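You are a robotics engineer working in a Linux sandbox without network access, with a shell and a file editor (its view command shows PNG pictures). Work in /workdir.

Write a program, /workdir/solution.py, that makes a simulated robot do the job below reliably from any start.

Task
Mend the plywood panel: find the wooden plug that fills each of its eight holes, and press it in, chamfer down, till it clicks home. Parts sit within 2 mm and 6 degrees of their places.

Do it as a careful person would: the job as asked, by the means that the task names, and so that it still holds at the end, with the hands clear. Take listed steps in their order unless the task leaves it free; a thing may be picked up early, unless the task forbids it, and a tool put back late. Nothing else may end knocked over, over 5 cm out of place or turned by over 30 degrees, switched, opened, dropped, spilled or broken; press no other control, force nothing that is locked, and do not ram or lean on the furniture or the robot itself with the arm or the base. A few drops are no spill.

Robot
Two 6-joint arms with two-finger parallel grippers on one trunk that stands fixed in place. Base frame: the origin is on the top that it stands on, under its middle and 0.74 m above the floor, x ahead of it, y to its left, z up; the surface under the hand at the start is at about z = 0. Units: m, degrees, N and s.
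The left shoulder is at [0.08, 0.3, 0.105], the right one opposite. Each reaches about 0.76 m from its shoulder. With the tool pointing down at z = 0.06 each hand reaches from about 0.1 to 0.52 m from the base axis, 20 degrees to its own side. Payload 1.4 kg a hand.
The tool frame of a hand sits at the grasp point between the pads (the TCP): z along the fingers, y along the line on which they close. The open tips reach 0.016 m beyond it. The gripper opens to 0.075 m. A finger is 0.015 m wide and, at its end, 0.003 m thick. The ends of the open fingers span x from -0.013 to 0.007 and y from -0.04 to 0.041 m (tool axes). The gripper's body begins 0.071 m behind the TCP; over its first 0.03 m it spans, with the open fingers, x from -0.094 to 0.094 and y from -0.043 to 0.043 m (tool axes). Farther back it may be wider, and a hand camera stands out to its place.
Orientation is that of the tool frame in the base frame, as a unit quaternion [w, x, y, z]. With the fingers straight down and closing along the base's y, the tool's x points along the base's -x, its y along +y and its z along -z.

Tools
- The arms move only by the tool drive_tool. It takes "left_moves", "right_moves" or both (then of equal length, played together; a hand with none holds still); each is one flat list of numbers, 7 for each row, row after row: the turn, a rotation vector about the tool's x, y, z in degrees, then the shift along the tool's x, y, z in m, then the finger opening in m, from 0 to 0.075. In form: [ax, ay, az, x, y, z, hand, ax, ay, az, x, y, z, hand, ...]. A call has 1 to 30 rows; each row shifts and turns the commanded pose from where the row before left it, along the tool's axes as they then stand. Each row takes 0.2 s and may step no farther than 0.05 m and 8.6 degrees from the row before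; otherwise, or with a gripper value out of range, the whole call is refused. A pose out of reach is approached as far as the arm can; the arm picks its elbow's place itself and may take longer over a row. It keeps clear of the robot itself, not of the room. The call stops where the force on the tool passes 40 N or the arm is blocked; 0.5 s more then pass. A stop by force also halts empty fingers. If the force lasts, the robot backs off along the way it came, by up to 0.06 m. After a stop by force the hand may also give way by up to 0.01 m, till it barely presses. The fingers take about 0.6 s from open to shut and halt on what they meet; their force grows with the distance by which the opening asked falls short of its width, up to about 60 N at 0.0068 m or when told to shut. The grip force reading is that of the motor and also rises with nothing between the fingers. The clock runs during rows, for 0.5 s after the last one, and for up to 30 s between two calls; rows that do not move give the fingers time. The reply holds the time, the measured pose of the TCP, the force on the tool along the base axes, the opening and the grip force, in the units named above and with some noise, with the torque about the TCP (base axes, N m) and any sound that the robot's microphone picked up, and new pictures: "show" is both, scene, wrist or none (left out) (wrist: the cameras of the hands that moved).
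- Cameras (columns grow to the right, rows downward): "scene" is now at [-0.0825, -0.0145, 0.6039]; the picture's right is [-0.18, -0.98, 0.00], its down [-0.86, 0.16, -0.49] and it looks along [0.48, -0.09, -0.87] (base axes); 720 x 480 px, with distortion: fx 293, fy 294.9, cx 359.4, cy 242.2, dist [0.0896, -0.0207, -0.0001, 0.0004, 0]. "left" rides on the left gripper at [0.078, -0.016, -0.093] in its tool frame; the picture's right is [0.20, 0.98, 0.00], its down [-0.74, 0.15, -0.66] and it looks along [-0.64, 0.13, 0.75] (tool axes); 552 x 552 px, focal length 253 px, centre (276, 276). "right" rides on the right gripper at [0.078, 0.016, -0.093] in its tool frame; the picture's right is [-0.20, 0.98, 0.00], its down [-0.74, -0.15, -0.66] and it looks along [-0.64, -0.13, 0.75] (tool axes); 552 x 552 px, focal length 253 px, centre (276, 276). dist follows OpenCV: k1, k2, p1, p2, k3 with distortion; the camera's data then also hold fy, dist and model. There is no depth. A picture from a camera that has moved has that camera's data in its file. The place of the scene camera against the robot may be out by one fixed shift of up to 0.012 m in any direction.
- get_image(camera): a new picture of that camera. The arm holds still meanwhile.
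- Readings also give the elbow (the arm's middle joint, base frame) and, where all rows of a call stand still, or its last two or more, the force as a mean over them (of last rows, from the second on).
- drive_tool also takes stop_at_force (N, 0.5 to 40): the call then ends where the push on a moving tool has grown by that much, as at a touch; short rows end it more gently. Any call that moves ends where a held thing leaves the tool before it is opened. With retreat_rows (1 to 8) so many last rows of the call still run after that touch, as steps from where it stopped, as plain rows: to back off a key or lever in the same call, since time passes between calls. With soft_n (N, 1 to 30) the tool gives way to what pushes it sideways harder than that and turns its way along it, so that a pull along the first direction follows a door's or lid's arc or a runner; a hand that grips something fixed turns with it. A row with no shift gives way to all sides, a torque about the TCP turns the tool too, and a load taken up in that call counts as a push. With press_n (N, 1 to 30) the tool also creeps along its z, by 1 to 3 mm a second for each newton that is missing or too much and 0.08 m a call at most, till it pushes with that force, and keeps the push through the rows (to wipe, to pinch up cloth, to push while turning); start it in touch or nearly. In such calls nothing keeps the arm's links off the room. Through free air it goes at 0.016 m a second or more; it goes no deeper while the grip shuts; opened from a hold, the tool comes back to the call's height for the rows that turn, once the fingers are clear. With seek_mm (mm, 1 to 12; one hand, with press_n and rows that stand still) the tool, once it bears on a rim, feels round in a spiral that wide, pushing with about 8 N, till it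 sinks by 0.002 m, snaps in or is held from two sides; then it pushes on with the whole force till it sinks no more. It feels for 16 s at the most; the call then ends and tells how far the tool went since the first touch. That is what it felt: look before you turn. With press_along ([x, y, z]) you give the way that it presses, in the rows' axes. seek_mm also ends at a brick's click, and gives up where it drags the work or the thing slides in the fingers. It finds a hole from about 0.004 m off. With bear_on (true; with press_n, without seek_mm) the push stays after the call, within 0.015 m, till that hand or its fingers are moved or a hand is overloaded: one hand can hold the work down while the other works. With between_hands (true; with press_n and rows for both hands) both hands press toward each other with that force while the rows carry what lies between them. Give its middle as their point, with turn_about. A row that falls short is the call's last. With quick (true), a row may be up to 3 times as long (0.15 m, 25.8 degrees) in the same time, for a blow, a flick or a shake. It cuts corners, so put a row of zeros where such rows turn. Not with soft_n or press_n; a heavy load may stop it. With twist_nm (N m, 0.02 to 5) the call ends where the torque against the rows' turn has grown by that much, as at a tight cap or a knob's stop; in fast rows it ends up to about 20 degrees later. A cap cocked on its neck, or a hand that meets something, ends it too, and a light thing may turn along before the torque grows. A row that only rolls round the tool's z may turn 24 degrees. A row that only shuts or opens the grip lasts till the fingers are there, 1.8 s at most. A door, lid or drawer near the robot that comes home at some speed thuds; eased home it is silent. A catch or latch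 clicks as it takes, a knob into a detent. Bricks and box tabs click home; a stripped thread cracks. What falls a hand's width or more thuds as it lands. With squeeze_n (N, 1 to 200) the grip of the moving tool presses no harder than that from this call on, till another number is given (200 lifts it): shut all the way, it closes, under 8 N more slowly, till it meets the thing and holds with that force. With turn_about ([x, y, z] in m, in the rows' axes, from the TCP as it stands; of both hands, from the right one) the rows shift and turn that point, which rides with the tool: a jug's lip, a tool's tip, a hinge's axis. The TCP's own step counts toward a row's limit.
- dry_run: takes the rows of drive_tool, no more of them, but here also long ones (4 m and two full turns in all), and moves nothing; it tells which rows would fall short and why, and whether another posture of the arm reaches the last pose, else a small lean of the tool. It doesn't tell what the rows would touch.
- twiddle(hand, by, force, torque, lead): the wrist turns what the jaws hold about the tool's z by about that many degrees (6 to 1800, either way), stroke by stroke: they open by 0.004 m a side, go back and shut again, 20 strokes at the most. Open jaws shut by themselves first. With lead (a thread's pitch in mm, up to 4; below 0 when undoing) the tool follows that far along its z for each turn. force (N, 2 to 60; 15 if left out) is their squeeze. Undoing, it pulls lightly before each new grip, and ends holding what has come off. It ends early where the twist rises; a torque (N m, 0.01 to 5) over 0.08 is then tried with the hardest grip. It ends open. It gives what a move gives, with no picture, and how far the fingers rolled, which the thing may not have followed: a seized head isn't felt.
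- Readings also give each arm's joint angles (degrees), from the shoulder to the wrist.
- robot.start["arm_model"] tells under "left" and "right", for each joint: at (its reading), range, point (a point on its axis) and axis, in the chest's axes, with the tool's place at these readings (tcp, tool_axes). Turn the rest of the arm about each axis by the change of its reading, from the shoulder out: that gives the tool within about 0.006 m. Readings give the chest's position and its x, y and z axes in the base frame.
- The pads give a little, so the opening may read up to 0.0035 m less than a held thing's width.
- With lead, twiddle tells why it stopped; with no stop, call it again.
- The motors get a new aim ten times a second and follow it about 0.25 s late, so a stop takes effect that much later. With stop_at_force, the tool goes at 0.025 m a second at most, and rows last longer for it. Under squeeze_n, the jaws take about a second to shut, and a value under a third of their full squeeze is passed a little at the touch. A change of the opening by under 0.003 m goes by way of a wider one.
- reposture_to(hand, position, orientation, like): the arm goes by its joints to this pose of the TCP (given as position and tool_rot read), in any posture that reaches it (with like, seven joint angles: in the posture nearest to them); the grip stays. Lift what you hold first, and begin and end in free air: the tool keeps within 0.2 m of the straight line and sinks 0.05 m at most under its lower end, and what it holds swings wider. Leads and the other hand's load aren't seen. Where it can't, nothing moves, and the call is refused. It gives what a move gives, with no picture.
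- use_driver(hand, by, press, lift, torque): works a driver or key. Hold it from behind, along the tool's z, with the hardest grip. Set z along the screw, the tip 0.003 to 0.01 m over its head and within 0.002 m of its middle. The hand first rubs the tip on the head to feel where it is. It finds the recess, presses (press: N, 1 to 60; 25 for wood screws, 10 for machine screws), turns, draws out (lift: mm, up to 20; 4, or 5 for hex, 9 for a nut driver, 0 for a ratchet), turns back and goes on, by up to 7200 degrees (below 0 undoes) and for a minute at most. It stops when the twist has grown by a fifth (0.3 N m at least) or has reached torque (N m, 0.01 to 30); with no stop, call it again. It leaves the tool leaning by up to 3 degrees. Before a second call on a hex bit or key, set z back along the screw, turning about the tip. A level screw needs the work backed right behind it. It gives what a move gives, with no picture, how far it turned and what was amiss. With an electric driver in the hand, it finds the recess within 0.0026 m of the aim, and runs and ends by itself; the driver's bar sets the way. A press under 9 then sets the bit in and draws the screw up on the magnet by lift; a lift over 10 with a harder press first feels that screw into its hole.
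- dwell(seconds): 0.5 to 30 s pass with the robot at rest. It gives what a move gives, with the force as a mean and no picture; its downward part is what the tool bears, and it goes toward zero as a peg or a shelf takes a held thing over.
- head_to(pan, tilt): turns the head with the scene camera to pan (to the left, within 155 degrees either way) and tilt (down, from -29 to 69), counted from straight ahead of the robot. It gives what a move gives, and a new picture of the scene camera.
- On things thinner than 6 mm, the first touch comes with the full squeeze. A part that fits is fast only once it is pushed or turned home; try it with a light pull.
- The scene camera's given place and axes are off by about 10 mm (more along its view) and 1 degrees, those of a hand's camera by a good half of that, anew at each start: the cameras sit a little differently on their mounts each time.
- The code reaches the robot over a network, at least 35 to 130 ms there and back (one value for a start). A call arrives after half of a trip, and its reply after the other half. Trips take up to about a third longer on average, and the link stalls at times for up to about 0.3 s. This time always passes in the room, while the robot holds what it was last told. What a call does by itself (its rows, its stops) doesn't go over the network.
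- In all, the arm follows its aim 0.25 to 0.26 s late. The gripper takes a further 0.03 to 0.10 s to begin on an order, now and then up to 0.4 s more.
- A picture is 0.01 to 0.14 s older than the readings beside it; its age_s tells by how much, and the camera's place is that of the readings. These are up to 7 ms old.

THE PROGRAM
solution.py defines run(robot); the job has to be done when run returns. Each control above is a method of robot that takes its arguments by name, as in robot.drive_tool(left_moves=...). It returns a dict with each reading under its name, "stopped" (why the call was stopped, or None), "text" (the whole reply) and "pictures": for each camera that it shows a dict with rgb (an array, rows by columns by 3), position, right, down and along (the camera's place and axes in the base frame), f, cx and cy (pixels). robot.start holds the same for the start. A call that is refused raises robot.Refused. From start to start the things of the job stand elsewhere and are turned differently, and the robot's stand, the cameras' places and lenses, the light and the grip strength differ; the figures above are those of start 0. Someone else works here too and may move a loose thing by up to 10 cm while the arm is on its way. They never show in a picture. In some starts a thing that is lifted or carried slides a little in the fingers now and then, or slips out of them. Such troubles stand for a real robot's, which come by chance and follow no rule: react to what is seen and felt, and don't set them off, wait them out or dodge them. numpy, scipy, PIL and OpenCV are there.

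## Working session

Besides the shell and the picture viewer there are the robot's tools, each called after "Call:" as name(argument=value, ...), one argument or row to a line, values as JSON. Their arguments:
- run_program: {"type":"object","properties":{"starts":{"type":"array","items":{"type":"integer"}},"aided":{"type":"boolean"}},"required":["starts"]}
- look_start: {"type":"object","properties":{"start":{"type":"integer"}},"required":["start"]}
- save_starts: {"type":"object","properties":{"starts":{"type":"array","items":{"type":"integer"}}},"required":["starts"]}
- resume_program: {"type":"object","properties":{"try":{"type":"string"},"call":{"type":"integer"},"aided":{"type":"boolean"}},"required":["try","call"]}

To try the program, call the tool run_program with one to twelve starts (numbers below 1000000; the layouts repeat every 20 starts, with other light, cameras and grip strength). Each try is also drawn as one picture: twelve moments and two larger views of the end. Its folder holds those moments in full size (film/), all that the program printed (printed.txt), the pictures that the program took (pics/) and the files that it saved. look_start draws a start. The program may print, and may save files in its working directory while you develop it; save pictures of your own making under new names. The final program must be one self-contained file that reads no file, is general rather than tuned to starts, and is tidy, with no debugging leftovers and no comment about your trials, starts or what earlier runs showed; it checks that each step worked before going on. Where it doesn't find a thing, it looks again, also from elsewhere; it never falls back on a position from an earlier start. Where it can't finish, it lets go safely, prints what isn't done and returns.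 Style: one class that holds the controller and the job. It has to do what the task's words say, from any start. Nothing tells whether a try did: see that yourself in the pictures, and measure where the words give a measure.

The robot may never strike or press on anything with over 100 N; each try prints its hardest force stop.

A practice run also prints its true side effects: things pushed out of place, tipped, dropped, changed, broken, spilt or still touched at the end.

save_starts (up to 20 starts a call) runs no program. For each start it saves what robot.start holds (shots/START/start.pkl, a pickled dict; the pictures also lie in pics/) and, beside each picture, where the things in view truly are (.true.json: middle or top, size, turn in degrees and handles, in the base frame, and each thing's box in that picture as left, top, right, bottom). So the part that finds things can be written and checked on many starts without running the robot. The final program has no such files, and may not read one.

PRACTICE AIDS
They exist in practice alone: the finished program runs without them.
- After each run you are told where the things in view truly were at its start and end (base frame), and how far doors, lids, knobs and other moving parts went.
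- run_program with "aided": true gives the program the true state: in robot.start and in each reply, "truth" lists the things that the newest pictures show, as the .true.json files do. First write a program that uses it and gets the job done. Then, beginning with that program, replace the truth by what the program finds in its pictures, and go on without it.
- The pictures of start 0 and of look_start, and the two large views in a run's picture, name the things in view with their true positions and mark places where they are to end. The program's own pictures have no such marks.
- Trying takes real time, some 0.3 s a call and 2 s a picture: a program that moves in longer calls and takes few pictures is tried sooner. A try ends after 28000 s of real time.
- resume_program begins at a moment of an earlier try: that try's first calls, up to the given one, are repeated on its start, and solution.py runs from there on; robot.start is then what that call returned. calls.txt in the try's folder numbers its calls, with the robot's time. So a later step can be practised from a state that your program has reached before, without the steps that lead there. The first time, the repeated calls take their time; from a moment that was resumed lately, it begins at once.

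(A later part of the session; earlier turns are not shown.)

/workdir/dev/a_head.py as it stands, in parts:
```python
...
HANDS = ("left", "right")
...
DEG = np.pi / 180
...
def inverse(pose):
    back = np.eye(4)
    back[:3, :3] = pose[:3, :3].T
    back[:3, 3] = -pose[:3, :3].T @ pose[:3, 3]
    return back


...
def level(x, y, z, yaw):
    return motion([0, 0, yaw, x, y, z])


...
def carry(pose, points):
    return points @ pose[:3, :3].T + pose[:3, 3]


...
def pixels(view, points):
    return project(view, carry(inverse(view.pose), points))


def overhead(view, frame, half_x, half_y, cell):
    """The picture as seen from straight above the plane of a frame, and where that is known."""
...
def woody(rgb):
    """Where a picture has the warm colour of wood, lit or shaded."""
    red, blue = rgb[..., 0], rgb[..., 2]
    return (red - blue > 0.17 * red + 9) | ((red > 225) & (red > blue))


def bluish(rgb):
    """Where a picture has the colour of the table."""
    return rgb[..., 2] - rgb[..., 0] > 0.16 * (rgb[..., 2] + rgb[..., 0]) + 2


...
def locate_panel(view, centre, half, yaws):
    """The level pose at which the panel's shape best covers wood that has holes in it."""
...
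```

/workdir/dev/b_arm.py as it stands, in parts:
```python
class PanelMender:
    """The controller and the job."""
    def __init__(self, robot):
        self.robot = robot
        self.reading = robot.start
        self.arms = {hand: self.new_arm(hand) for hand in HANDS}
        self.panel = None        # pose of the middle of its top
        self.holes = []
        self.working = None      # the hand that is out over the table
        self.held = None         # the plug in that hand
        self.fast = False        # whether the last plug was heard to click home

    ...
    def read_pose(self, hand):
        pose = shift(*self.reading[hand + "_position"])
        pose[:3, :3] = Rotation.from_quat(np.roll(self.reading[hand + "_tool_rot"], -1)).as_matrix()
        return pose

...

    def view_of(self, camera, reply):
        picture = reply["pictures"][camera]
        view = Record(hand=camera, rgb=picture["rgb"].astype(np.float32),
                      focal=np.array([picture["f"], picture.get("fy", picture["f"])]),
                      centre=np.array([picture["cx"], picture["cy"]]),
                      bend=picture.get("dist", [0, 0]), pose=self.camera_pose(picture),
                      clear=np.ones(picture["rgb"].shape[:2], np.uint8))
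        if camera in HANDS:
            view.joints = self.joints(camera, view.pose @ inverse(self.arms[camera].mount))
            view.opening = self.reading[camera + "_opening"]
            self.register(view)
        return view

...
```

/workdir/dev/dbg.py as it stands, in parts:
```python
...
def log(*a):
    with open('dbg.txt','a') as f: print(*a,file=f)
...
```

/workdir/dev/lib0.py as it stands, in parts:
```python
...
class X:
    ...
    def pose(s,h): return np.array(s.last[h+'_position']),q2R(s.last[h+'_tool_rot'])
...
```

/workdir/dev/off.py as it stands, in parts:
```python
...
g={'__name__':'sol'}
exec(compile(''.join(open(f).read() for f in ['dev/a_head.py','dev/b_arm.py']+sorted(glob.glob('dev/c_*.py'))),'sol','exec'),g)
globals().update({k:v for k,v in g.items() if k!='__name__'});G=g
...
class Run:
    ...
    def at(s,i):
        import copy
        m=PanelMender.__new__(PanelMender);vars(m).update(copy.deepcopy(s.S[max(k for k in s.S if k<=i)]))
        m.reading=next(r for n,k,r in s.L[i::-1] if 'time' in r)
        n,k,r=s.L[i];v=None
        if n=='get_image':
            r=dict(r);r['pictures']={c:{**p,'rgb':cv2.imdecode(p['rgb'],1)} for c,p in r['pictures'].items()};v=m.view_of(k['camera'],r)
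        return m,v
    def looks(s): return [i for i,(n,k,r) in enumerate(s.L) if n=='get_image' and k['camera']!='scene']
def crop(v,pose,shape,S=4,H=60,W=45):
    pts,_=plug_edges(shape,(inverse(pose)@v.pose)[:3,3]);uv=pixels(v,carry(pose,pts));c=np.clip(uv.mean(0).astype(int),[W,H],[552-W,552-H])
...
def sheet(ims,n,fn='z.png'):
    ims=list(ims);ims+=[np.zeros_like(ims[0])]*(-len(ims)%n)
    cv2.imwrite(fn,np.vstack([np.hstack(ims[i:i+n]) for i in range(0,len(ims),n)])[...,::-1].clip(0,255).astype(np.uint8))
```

```bash
cd /workdir; cat > dev/t23.py <<'E'
exec(open('dev/off.py').read())
import json,os,time
def starts():
    for d in sorted(os.listdir('shots'),key=int):
        st=pickle.load(open(f'shots/{d}/start.pkl','rb'))
        tr=json.load(open(f'shots/{d}/pics/000_scene.true.json'))
        tr=tr if isinstance(tr,list) else tr.get('things',tr)
        yield d,st,tr
if __name__=='__main__':
  ims=[]
  for d,st,tr in starts():
    m=PanelMender.__new__(PanelMender)
    v=m.view_of('scene',st)
    t=[t for t in tr if 'panel' in t['name']][0]
    pan=locate_panel(v,np.array([0.35,-0.1]),0.7,np.arange(-180,0,3)*DEG)
    e=None if pan is None else np.linalg.norm(pan[:2,3]-t['centre'][:2])
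    if e is None or e>0.04: print(d,e,None if pan is None else pan[:2,3])
    ims.append(cv2.resize(v.rgb,(240,160),interpolation=cv2.INTER_AREA))
  sheet(ims[:64],8)
E
python dev/t23.py
```

```text
1019 0.8007259206495082 [0.942 0.268]
1022 0.645613661565492 [ 0.966 -0.16 ]
1023 0.6921993932386838 [0.83  0.172]
```

View /workdir/z.png

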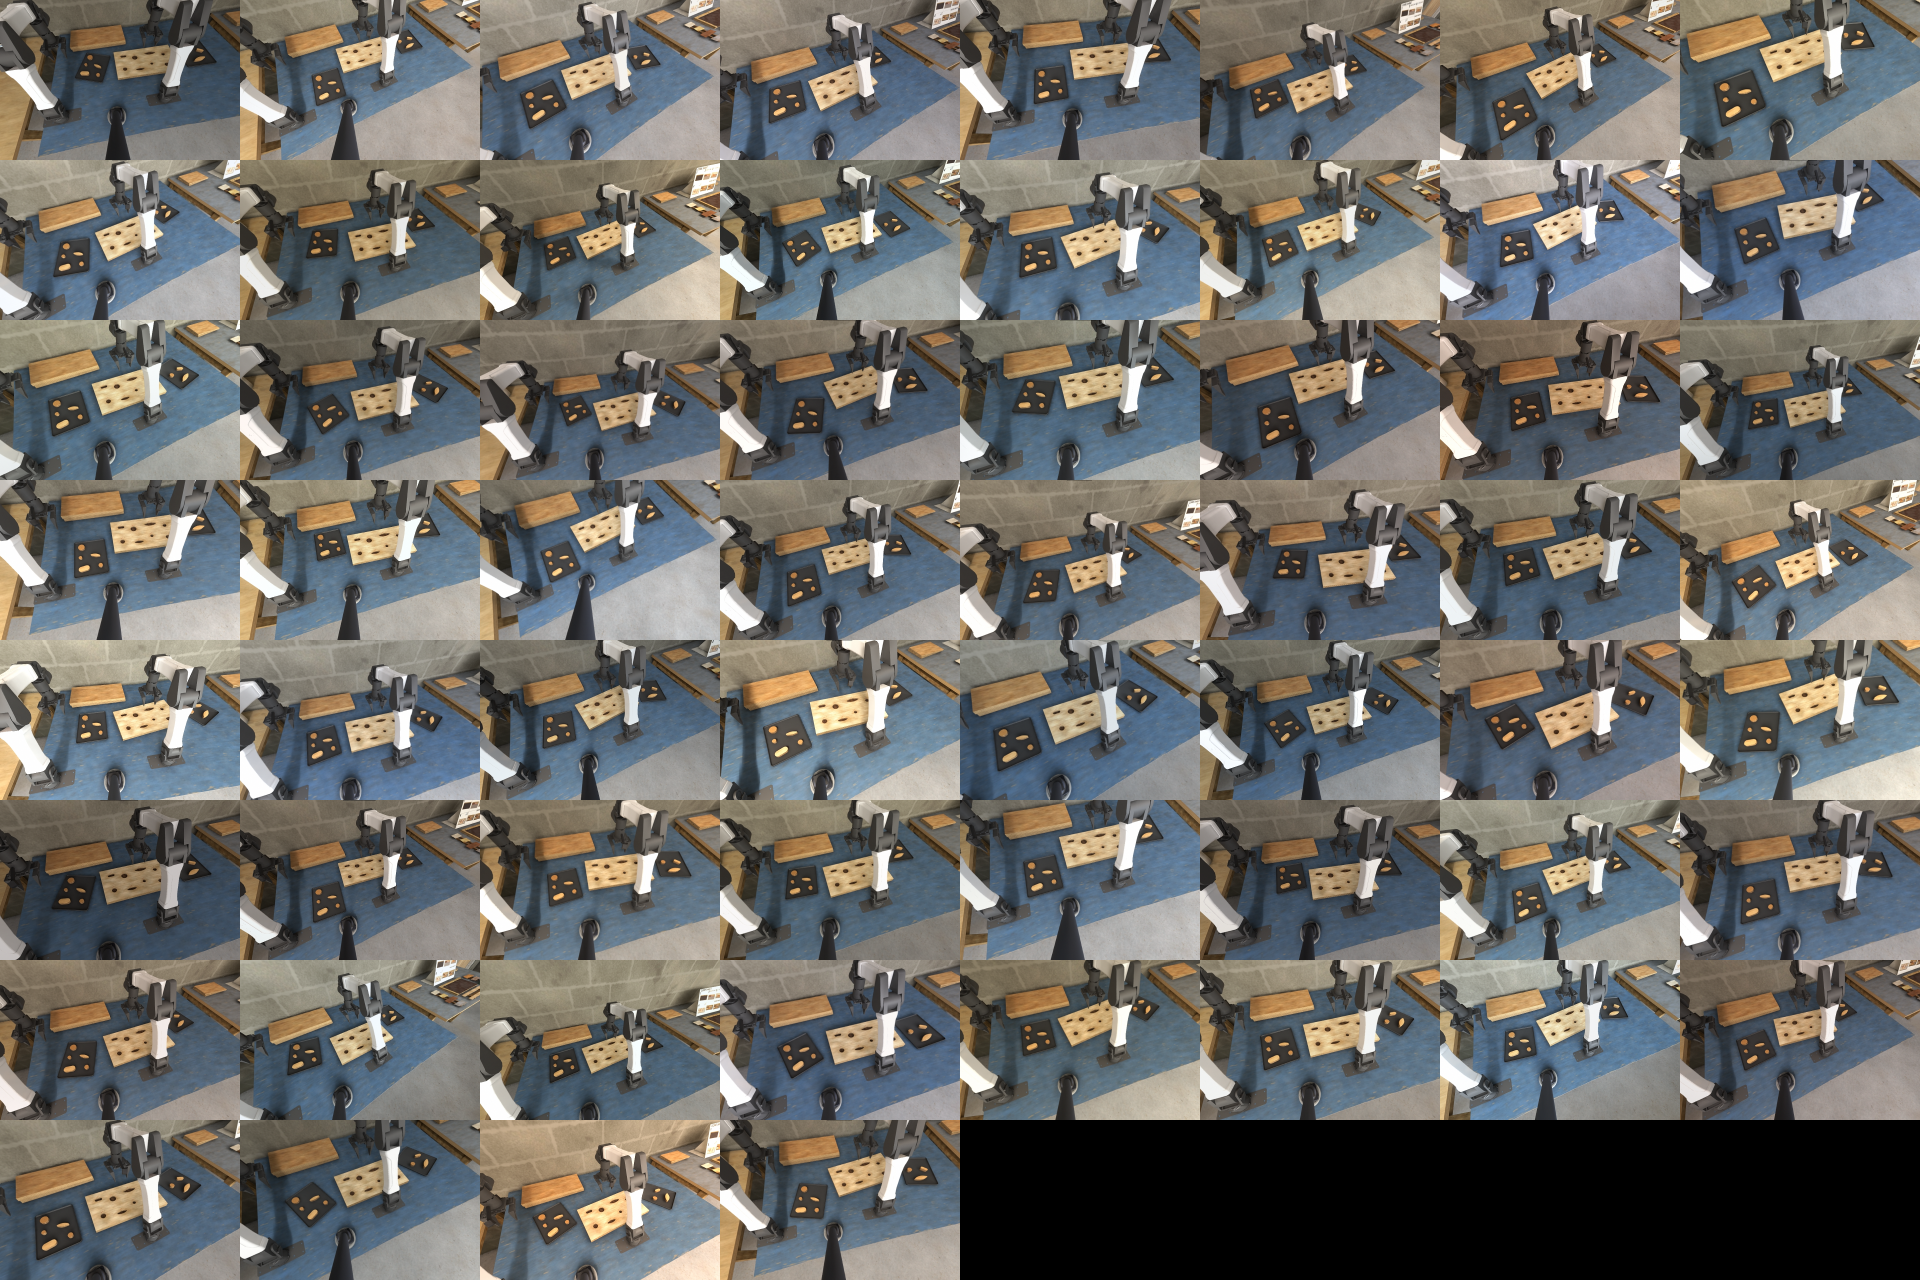

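```bash
cd /workdir; cat > dev/t24.py <<'E'
exec(open('dev/t23.py').read().replace("__name__=='__main__'","0"))
rows=[];ims=[]
for d,st,tr in starts():
    class Rb: start=st
    m=PanelMender(Rb)
    r=[int(d)]
    for cam in ('scene','right','left'):
        v=m.view_of(cam,st);rgb=cv2.GaussianBlur(v.rgb,None,1.5)
        def col(P):
            uv=pixels(v,P).astype(int);ok=(uv>=0).all(1)&(uv<v.rgb.shape[1::-1]).all(1);uv=uv[ok];uv=uv[v.clear[uv[:,1],uv[:,0]]>0]
            c=np.median(rgb[uv[:,1],uv[:,0]],0) if len(uv)>5 else np.full(3,np.nan);return c
        t=[t for t in tr if 'panel' in t['name']][0]
        g=np.array(list(product(np.linspace(-.08,.08,20),np.linspace(0,.15,20),[0])))
        pan=col(g+np.r_[t['centre'][:2],.024]) if cam!='left' else np.full(3,np.nan)
        tab=col(np.array(list(product(np.linspace(.35,.5,20),np.linspace(.25,.35,20),[0])))) if cam!='right' else col(np.array(list(product(np.linspace(.52,.56,20),np.linspace(-.4,-.2,20),[0]))))
        fin=np.median(rgb[440:520,200:350].reshape(-1,3),0) if cam!='scene' else np.full(3,np.nan)
        r+=[pan[0],np.log(pan[0]/pan[2]),tab[2],np.log(tab[0]/tab[2]),fin[0],np.log(fin[0]/fin[2])]
        if cam=='right': ims.append(cv2.resize(v.rgb,(150,150),interpolation=cv2.INTER_AREA))
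    rows.append(r)
a=np.array(rows)
for k,c in enumerate(('scene','right','left')):
    print(c,'panR panL tabB tabL finR finL');print(np.round(np.nanpercentile(a[:,1+6*k:7+6*k],[0,10,50,90,100],axis=0),2))
print(np.corrcoef(a[:,[8,10,12,2,4,16]].T))
sheet(ims[:60],12)
E
python dev/t24.py 2>&1 | grep -v -i warn
```

```text
  return fnb._ureduce(a,
scene panR panL tabB tabL finR finL
[[149.42   0.33  58.53  -0.5     nan    nan]
 [183.94   0.4   66.09  -0.44    nan    nan]
 [208.83   0.47  81.83  -0.36    nan    nan]
 [232.68   0.53 100.92  -0.28    nan    nan]
 [253.41   0.61 127.01  -0.18    nan    nan]]
right panR panL tabB tabL finR finL
[[131.39   0.34  46.78  -0.52  34.99  -0.12]
 [165.64   0.39  63.4   -0.45  53.47  -0.05]
 [189.44   0.49  83.34  -0.37  69.41   0.06]
 [224.17   0.58 104.73  -0.28  83.96   0.16]
 [254.53   0.73 111.88  -0.09  98.15   0.36]]
left panR panL tabB tabL finR finL
[[   nan    nan  77.03  -0.58  45.36  -0.16]
 [   nan    nan  85.74  -0.43  60.58  -0.05]
 [   nan    nan 104.55  -0.35  81.85   0.06]
 [   nan    nan 126.52  -0.27 103.29   0.14]
 [   nan    nan 147.83  -0.21 123.45   0.19]]
[[1.     0.9038 0.9422 0.5078 0.5311 0.6168]
 [0.9038 1.     0.9135 0.4177 0.5296 0.5897]
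 [0.9422 0.9135 1.     0.4181 0.5176 0.6195]
 [0.5078 0.4177 0.4181 1.     0.8528 0.4799]
 [0.5311 0.5296 0.5176 0.8528 1.     0.5443]
 [0.6168 0.5897 0.6195 0.4799 0.5443 1.    ]]
```

View /workdir/z.png

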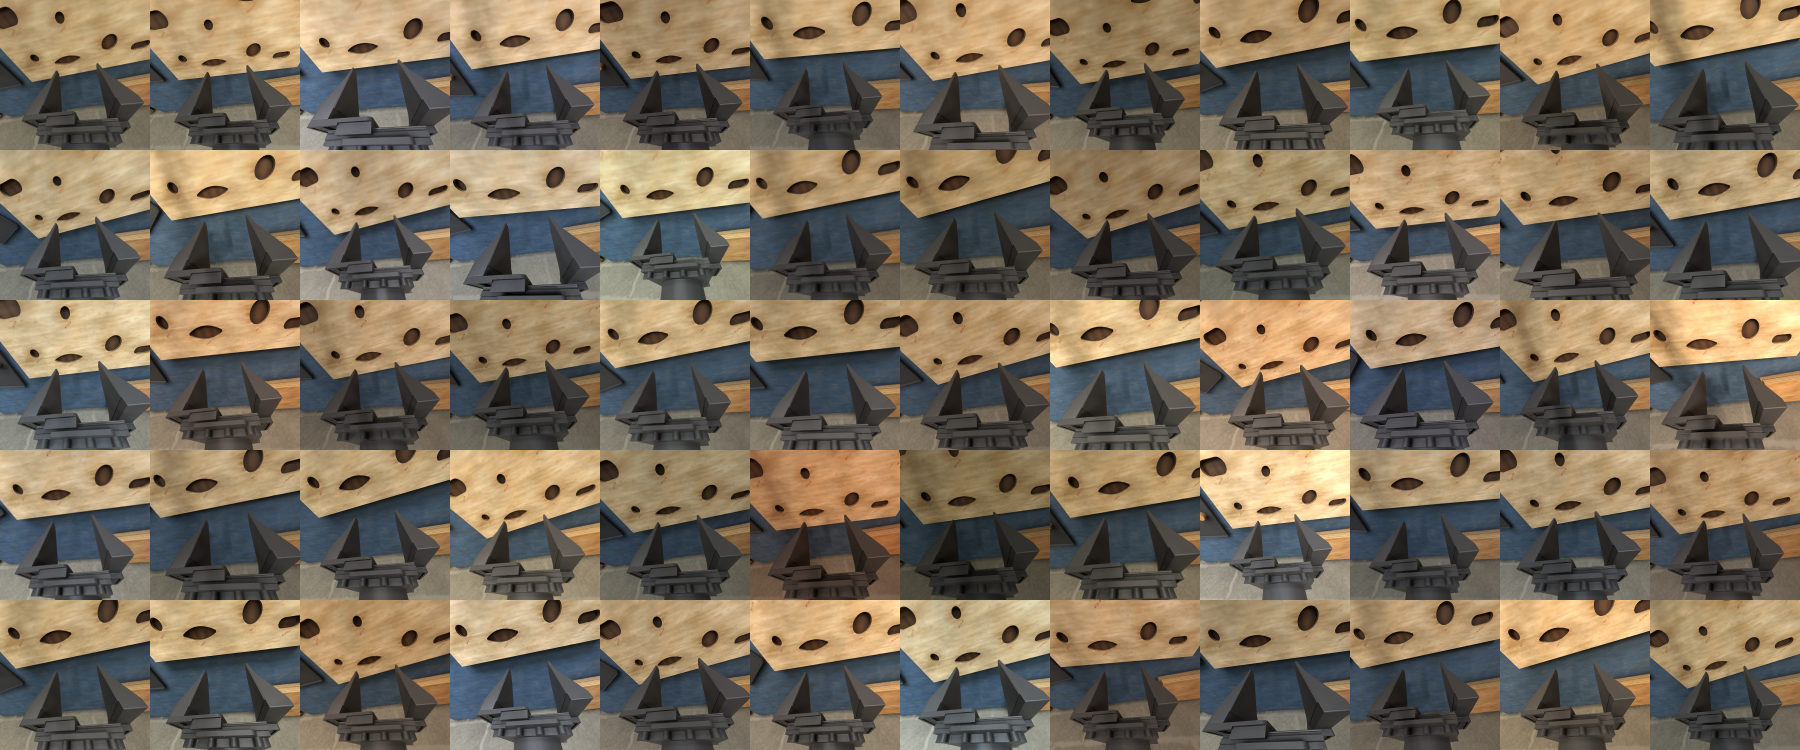

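```bash
cd /workdir; awk '$1>=196 && $1<=262' runs/021_start29/dbg.txt | cut -c1-170 | head -40; cat > dev/t25.py <<'E'
exec(open('dev/off.py').read())
R=Run('021_start29')
ks=[i for i in R.looks() if 205<i<245];print(ks)
sheet([R.at(i)[1].rgb[:420] for i in ks[:6]],3)
E
python dev/t25.py
```

```text
196 329s ===== boat hole of 59 by 18 mm 1
199 337s blob [0.356 0.082] [[59, 0.12, 0.96, 19.2], [46, 0.35, 0.35, 19.9]]
199 337s plan left False 13.0397 [0.3552 0.0805 0.0192] 63.567
204 342s down [ 0.1 -0.   0.2  0.9 -1.   0.4]
205 344s shut 0.0165 0.0185
207 346s grip [-0.   0.  -0.7 -1.2  0.1  0.2] 0.92
209 348s spots 0
211 350s spots 656
211 350s relay to [0.3229 0.0137 0.02  ] 0.0
220 362s ===== boat hole of 59 by 18 mm 2
223 371s loose [ 0.4 -2.  -6.  -1.1  1.3  0.2] 0.3623
223 371s watch [0.3227 0.014 ] 0
226 379s blob [0.319 0.001] [[59, 0.13, 0.58, 19.6], [46, 0.22, 0.53, 20.0]]
226 379s blob [0.435 0.145] [[40, 0.08, 1.0, 19.8], [62, 0.38, 0.21, 19.9]]
226 379s watch [0.3227 0.014 ] 0.8727
228 382s blob [ 0.318 -0.001] [[59, 0.3, 0.62, 19.7], [46, 0.29, 0.24, 20.0]]
228 382s blob [0.367 0.165] [[21, 0.28, 1.0, 19.8]]
228 382s watch [0.3227 0.014 ] -0.8727
230 386s blob [0.322 0.002] [[59, 0.09, 0.78, 19.7], [46, 0.23, 0.49, 20.2]]
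233 395s blob [ 0.323 -0.002] [[59, 0.22, 0.58, 16.1], [46, 0.35, 0.46, 15.9]]
233 395s watch [ 0.3209 -0.0012] 0
235 397s blob [ 0.323 -0.003] [[59, 0.18, 0.63, 15.9], [46, 0.26, 0.66, 15.9]]
235 397s blob [0.439 0.145] [[40, 0.2, 0.95, 19.8], [62, 0.35, 0.56, 19.8]]
235 397s watch [ 0.3209 -0.0012] 0.8727
237 400s blob [ 0.325 -0.006] [[59, 0.08, 0.62, 19.8], [46, 0.25, 0.54, 20.1]]
237 400s blob [0.296 0.162] [[62, 0.16, 0.99, 19.9], [59, 1.57, 0.52, 20.0]]
237 400s blob [0.372 0.166] [[21, 0.33, 0.97, 19.8], [46, 0.28, 0.51, 19.8]]
237 400s watch [ 0.3209 -0.0012] -0.8727
239 405s blob [ 0.324 -0.003] [[59, 0.27, 0.58, 16.2], [46, 0.34, 0.22, 16.0]]
239 405s blob [0.372 0.166] [[21, 0.14, 1.0, 20.0]]
240 405s watch [0.4876 0.1513] 0
243 413s watch [0.3346 0.1715] 0
245 415s blob [0.316 0.009] [[59, 0.1, 0.73, 19.6], [62, 0.16, 0.52, 19.9]]
245 415s blob [0.432 0.148] [[40, 0.16, 0.99, 19.8], [62, 0.31, 0.37, 20.2]]
245 415s blob [0.292 0.165] [[62, 0.06, 1.0, 18.5], [40, 0.72, 0.18, 20.1]]
245 415s blob [0.365 0.17 ] [[21, 0.19, 0.99, 19.8]]
248 423s blob [ 0.323 -0.002] [[59, 0.21, 0.46, 16.1], [46, 0.34, 0.39, 15.8]]
248 423s watch [0.3197 0.002 ] 0
251 432s blob [0.319 0.   ] [[59, 0.17, 0.59, 19.6], [46, 0.23, 0.51, 20.0]]
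251 432s watch [0.3197 0.002 ] 0.8727
[207, 209, 211, 223, 226, 228, 230, 233, 235, 237, 239, 243]
```

View /workdir/z.png

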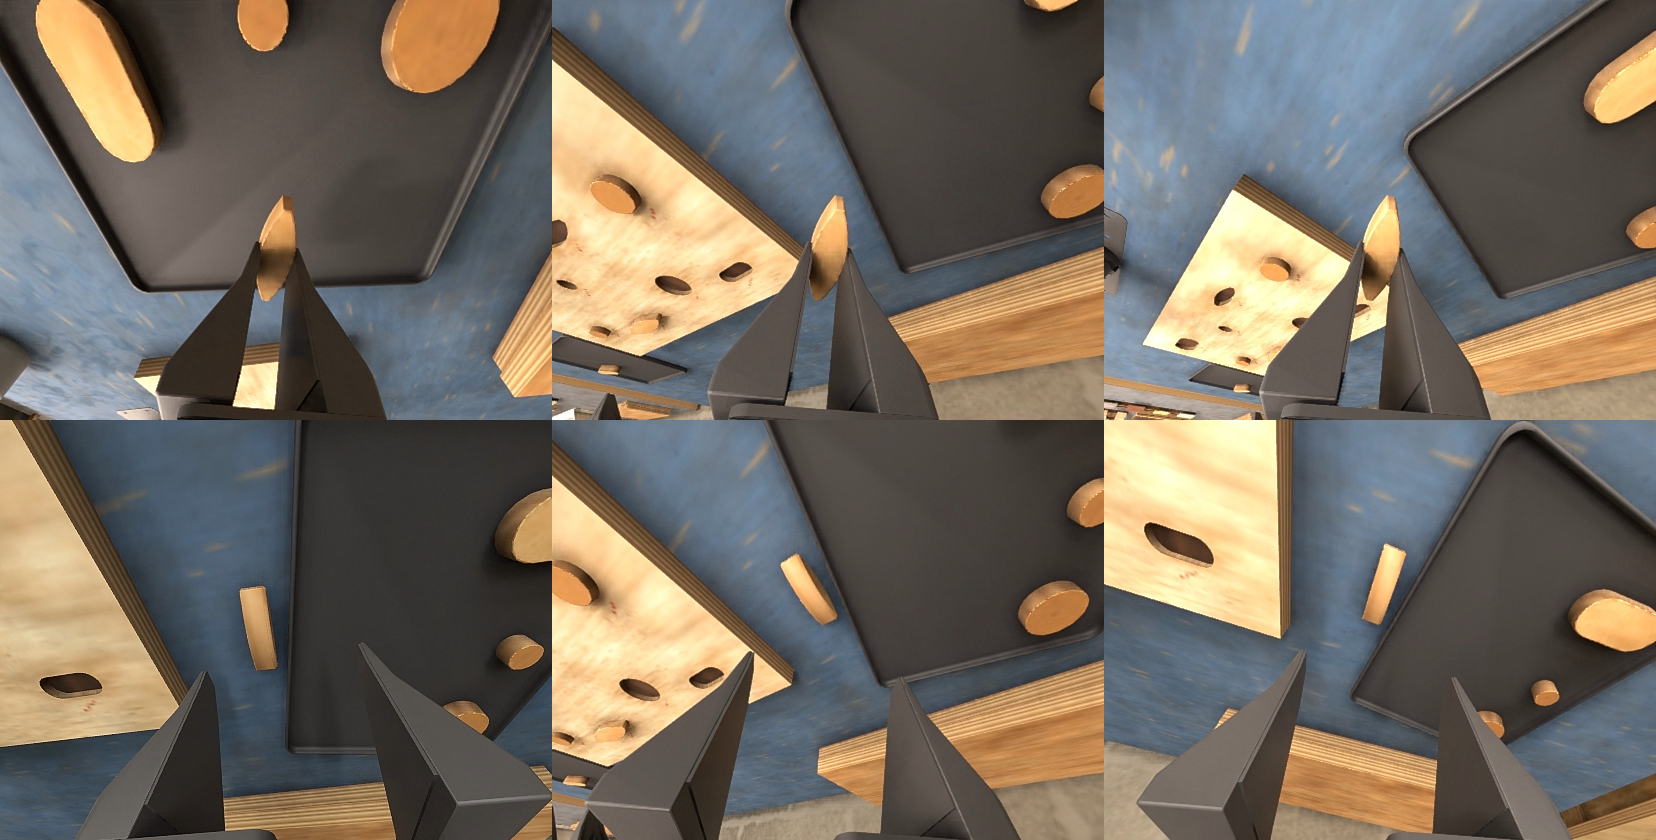

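```bash
cd /workdir; python - <<'E'
p='dev/b_arm.py';s=open(p).read()
s=s.replace('''        self.panel = None        # pose''','''        self.gains = {camera: self.balance(camera) for camera in ("scene", *HANDS)}
        self.panel = None        # pose''')
s=s.replace('''    def view_of(self, camera, reply):
        picture = reply["pictures"][camera]
        view = Record(hand=camera, rgb=picture["rgb"].astype(np.float32),
''','''    def balance(self, camera):
        """Gains that take the colour cast out of a camera's pictures, judged by the grey grippers."""
        view = self.view_of(camera, self.robot.start, gains=1)
        if camera in HANDS:
            body = view.rgb[-110:-30, 200:350].reshape(-1, 3)
        else:
            axis = np.linspace([0, 0, -0.09], [0, 0, -0.2], 40)
            uv = pixels(view, np.concatenate([carry(self.read_pose(hand), axis) for hand in HANDS]))
            uv = uv[((uv > 0) & (uv < view.rgb.shape[1::-1])).all(1)].astype(int)
            body = cv2.blur(view.rgb, (3, 3))[uv[:, 1], uv[:, 0]]
        if len(body) < 10:
            return 1
        return np.median((body[:, :1] + 1) / (body + 1), axis=0) * np.clip(65 / np.median(body[:, 0]), 1, 1.6)

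    def view_of(self, camera, reply, gains=None):
        picture = reply["pictures"][camera]
        rgb = picture["rgb"] * (self.gains[camera] if gains is None else gains)
        view = Record(hand=camera, rgb=rgb.astype(np.float32),
''')
open(p,'w').write(s)
p='dev/off.py';s=open(p).read()
s=s.replace("        n,k,r=s.L[i];v=None\n","""        n,k,r=s.L[i];v=None
        if not hasattr(s,'gains'):
            st=dict(s.L[0][2]);st['pictures']={c:{**p,'rgb':cv2.imdecode(p['rgb'],1)} for c,p in st['pictures'].items()}
            s.gains=PanelMender(Record(start=st)).gains if 'arm_model' in st else m.gains
        m.gains=s.gains
""")
open(p,'w').write(s)
E
python dev/t24.py 2>&1 | grep -v -i warn | head -20
cat > dev/t26.py <<'E'
exec(open('dev/off.py').read())
ims=[]
for name in ['019_start22','019_start24','019_start25','021_start28','021_start29']:
    R=Run(name);tr=R.L[0][2]['truth']
    out={'tray':[],'table':[]}
    for i in R.looks()[::3]:
        m,v=R.at(i)
        rgb,known,grid=overhead(v,level(0.35,-0.25,0,0),0.3,0.6,0.003);P=grid+[0.35,-0.25]
        rgb=cv2.medianBlur(rgb,5);L=np.log((rgb[...,0]+1)/(rgb[...,2]+1))
        near=np.linalg.norm(P-v.pose[:2,3],axis=2)<0.25
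        free=np.ones_like(known);tray=np.zeros_like(known)
        for t in tr:
            q=np.abs(carry(inverse(level(*t['centre'],t['yaw']*DEG)),np.dstack([P,0*P[...,0]]))[...,:2])-np.array(t['size'][:2])/2
            free&=q.max(2)>0.05
            if 'tray' in t['name']: tray|=q.max(2)<-0.04
        free&=(P[...,0]>0.15)&(P[...,0]<0.55)
        for k,mask in(('tray',tray&~woody(rgb)),('table',free)):
            x=L[mask&known&near]
            if len(x)>200: out[k].append(np.percentile(x,[2,50,98]))
    print(name,{c:np.round(x,2) for c,x in R.gains.items()})
    for k,x in out.items(): print('  ',k,np.round(np.percentile(x,[5,50,95],axis=0).T,2).tolist())
E
python dev/t26.py;  awk '$1>=430 && $1<=512' runs/021_start29/dbg.txt | grep -E "grip|slid|panel|landed|seek|truth|down" | cut -c1-170 | head -40
```

```text
  return fnb._ureduce(a,
scene panR panL tabB tabL finR finL
[[178.01   0.27  76.38  -0.54    nan    nan]
 [193.34   0.33  83.64  -0.47    nan    nan]
 [222.99   0.38  98.24  -0.45    nan    nan]
 [261.5    0.4  117.37  -0.42    nan    nan]
 [302.97   0.44 126.56  -0.37    nan    nan]]
right panR panL tabB tabL finR finL
[[150.15   0.32  54.47  -0.5   55.98  -0.03]
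 [176.25   0.39  78.29  -0.46  64.18  -0.01]
 [203.75   0.44  93.44  -0.43  69.41  -0.  ]
 [233.12   0.47 108.14  -0.38  83.96   0.01]
 [254.53   0.48 128.71  -0.34  98.15   0.03]]
left panR panL tabB tabL finR finL
[[   nan    nan  91.45  -0.48  64.1   -0.06]
 [   nan    nan  97.36  -0.43  64.63  -0.  ]
 [   nan    nan 109.44  -0.41  81.85  -0.  ]
 [   nan    nan 130.57  -0.36 103.29   0.01]
 [   nan    nan 149.46  -0.35 123.45   0.02]]
[[ 1.      0.5119  0.1851  0.3404 -0.0936  0.4119]
019_start22 {'scene': array([1.  , 1.  , 1.01], dtype=float32), 'left': array([1.  , 1.02, 1.04], dtype=float32), 'right': array([1.  , 1.03, 1.07], dtype=float32)}
   tray [[-0.05, -0.02, -0.02], [-0.02, -0.01, 0.01], [0.0, 0.06, 0.21]]
   table [[-0.53, -0.49, -0.47], [-0.47, -0.45, -0.44], [-0.41, -0.38, -0.36]]
019_start24 {'scene': array([1.03, 1.06, 1.15], dtype=float32), 'left': array([1.  , 1.04, 1.12], dtype=float32), 'right': array([1.  , 1.04, 1.07], dtype=float32)}
   tray [[-0.08, -0.01, 0.01], [-0.06, -0.0, 0.04], [-0.02, 0.07, 0.31]]
   table [[-0.56, -0.5, -0.44], [-0.52, -0.42, -0.38], [-0.47, -0.36, -0.27]]
019_start25 {'scene': array([1.  , 1.01, 1.04], dtype=float32), 'left': array([1.  , 0.96, 0.93], dtype=float32), 'right': array([1.  , 0.97, 0.97], dtype=float32)}
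   tray [[-0.06, -0.05, -0.03], [-0.04, -0.03, -0.0], [-0.02, 0.02, 0.3]]
   table [[-0.54, -0.52, -0.48], [-0.5, -0.46, -0.42], [-0.46, -0.37, -0.28]]
021_start28 {'scene': array([1.02, 1.08, 1.16], dtype=float32), 'left': array([1.  , 1.07, 1.15], dtype=float32), 'right': array([1.  , 1.04, 1.1 ], dtype=float32)}
   tray [[-0.04, -0.01, 0.0], [-0.01, 0.0, 0.03], [0.02, 0.05, 0.27]]
   table [[-0.52, -0.5, -0.47], [-0.48, -0.44, -0.41], [-0.43, -0.36, -0.3]]
021_start29 {'scene': array([1.  , 1.12, 1.2 ], dtype=float32), 'left': array([1.  , 1.09, 1.17], dtype=float32), 'right': array([1.  , 1.04, 1.1 ], dtype=float32)}
   tray [[-0.05, -0.02, -0.01], [-0.03, -0.01, 0.02], [-0.0, 0.07, 0.21]]
   table [[-0.52, -0.5, -0.45], [-0.47, -0.43, -0.39], [-0.42, -0.34, -0.29]]
436 805s   landed [-0.2  0.3 -0.1 -0.8 -0.5  6.2] [-0.8, 0.7, 0.9]
439 825s   seek [ 0.   0.3  0.3 -0.2 -0.6  2.1] [-0.4, 2.0, 1.6] False
442 827s grip [ 0.  -0.   0.1 -0.4 -0.2  0.6] 0.93
442 827s panel [ 0.1 -0.   0.2 -0.5  0.3 -0.6] 1.0 56 1.0 27
449 834s   landed [-0.3  0.2 -0.  -0.9 -0.7  6.8] [-0.2, 0.6, 3.1]
452 853s   seek [ 0.2  0.6  0.  -0.5 -0.6  2.9] [-0.9, 1.3, 1.1] False
455 856s grip [ 0.  -0.  -0.1 -0.4 -0.2  0.6] 0.98
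455 856s panel [ 0.1 -0.1  0.1  0.   0.5 -0.4] 1.0 59 1.0 29
462 862s   landed [ 0.1  0.3  0.1 -0.2 -1.1  6. ] [-0.6, 1.0, 1.1]
465 882s   seek [ 0.4  0.4  0.3 -0.5 -0.8  3. ] [-0.4, 1.3, 0.8] False
468 885s grip [ 0.  -0.  -0.8 -0.4 -0.4  0.5] 0.94
468 885s panel [ 0.1 -0.   0.   0.   0.  -0.6] 1.0 54 1.0 26
475 891s   landed [-0.2  0.  -0.1 -0.6 -0.8  6.5] [-0.9, 1.0, 1.6]
478 911s   seek [ 0.1  0.6 -0.1 -0.7 -0.6  3. ] [-1.9, 2.3, 0.1] False
497 937s down [ 0.1  0.2 -0.1  1.2  0.3  1. ]
500 940s grip [-0.  -0.  -0.1  0.7 -0.4  1. ] 0.92
502 947s grip [ 0.  -0.  -0.6  0.8 -0.6  0.8] 0.96
502 947s panel [ 0.3 -0.2 -0.7  0.3 -0.6 -0.2] 1.0 51 1.0 23
509 953s   landed [-0.1  0.2 -0.  -0.   0.4  5.5] [0.8, -1.3, 1.0]
510 956s   seek [ 0.1  0.1 -0.  -0.3 -0.3 -0.1] [0.1, 0.5, 0.3] True
```

```bash
cd /workdir; sed -i 's/> 0.16 \* (rgb\[..., 2\] + rgb\[..., 0\]) + 2/> 0.1 * (rgb[..., 2] + rgb[..., 0])/' dev/a_head.py; cat > dev/t27.py <<'E'
exec(open('dev/off.py').read())
import sys
for name in sys.argv[1:]:
    R=Run(name)
    for i,(n,k,r) in enumerate(R.L):
        if k.get('seek_mm'):
            z=lambda j:R.L[j][2]['right_position'][2]*1e3
            t=[l for l in r['text'].split('\n') if 'went since' in l or 'felt' in l]
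            print(name,i,'%.1fs'%(r['time']-R.L[i-1][2]['time']),'dz',[round(z(j)-z(i-1),1) for j in range(i,i+3) if 'right_position' in R.L[j][2]],'F',[R.L[j][2]['right_wrist_force'][2] for j in range(i-1,i+3) if 'right_position' in R.L[j][2]],r.get('heard'),(r['stopped'] or '')[30:50])
    print(R.L[437][2]['text'][-600:] if name=='021_start29' else '')
E
python dev/t27.py 021_start28 021_start29
```

```text
021_start28 67 2.6s dz [-5.9, -6.1, -6.1] F [0.4, 0.0, 2.0, 1.0] snap  it sank and bears a
021_start28 114 17.7s dz [-5.6, -5.2, -5.0] F [1.8, 10.7, 5.9, 1.1] None 
021_start28 147 17.5s dz [-5.2, -4.9, -4.5] F [-0.1, 9.0, 5.3, 1.7] None 
021_start28 201 7.8s dz [-6.5, -6.5, -5.8] F [1.8, -1.1, 1.3, 1.9] snap  it sank and bears a
021_start28 301 17.4s dz [-6.5, -6.3, -6.1] F [2.3, 9.9, 6.1, 2.5] None 
021_start28 357 17.4s dz [-4.4, -4.2, -3.9] F [1.5, 10.9, 6.1, 0.5] None 
021_start28 411 17.5s dz [-6.0, -5.8, -5.5] F [1.6, 9.3, 6.1, 3.9] None 
021_start28 468 9.5s dz [-6.7, -6.7, -6.5] F [0.7, 1.6, 2.2, 2.0] snap  it sank and bears a

021_start29 106 17.6s dz [-6.3, -6.1, -5.8] F [3.9, 9.8, 6.7, 3.7] None 
021_start29 161 7.1s dz [-7.5, -7.6, -7.7] F [0.9, 0.0, 1.1, 1.7] snap  it sank and bears a
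021_start29 185 3.1s dz [-5.6, -5.7, -5.4] F [-0.1, 0.3, 0.7, 0.9] None  it sank and bears a
021_start29 437 17.4s dz [-4.6, -4.3, -4.1] F [0.9, 8.9, 4.5, 1.6] None 
021_start29 450 17.2s dz [-4.4, -4.2, -3.9] F [3.1, 11.2, 6.2, 1.1] None 
021_start29 463 17.5s dz [-3.7, -3.3, -3.0] F [1.1, 11.1, 5.8, 0.8] None 
021_start29 476 17.2s dz [-4.3, -4.0, -3.6] F [1.6, 10.0, 4.3, 0.1] None 
021_start29 510 3.2s dz [-5.6, -5.6, -4.9] F [1.0, 0.3, 1.4, 1.9] snap  it sank and bears a
021_start29 582 3.8s dz [-6.7, -6.8, -5.8] F [-0.5, 0.2, 1.2, 1.3] snap  it sank and bears a
021_start29 629 17.4s dz [-3.4, -3.3, -3.0] F [0.6, 9.8, 5.5, -0.6] None 
021_start29 642 17.4s dz [-2.7, -2.4, -2.0] F [0.4, 10.5, 7.0, 2.7] None 
021_start29 655 17.4s dz [-3.3, -3.0, -2.6] F [0.3, 10.3, 5.7, 0.8] None 
021_start29 668 17.2s dz [-3.2, -2.8, -2.6] F [2.5, 11.7, 5.0, 0.8] None 
021_start29 702 17.4s dz [-4.7, -4.3, -3.9] F [-1.0, 9.1, 5.7, 0.1] None 
021_start29 758 4.6s dz [-7.7, -7.9, -7.7] F [0.0, 0.0, 1.9, 2.4] snap  it sank and bears a
 -0.4655, 0.0413]
right_tool_rot: [0.041, 0.735, 0.676, -0.018]
right_wrist_force: [-1.3, 0.9, 8.9]
right_mean force: [-1.34, -0.07, 10.28]
right_moment: [0.13, 0.1, -0.06]
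right_opening: 0.0297
right_grasp_force: 51.4
right_joint angles: [-55.7, -6.2, 0.0, 129.2, 52.0, 91.3, 39.0]
right_elbow: [0.055, -0.2951, 0.3659]
right joints allow a turn about the tool's z of: [80.0, -170.0]
the right tool went since the first touch: [0.0001, 0.0, -0.0026]
chest position: [-0.0001, 0.0001, 0.1048]
chest axes: [[1.0, 0.0, 0.0001], [0.0, 1.0, -0.0001], [-0.0001, 0.0001, 1.0]]
head pan, tilt: [-30.3, 59.9]
```

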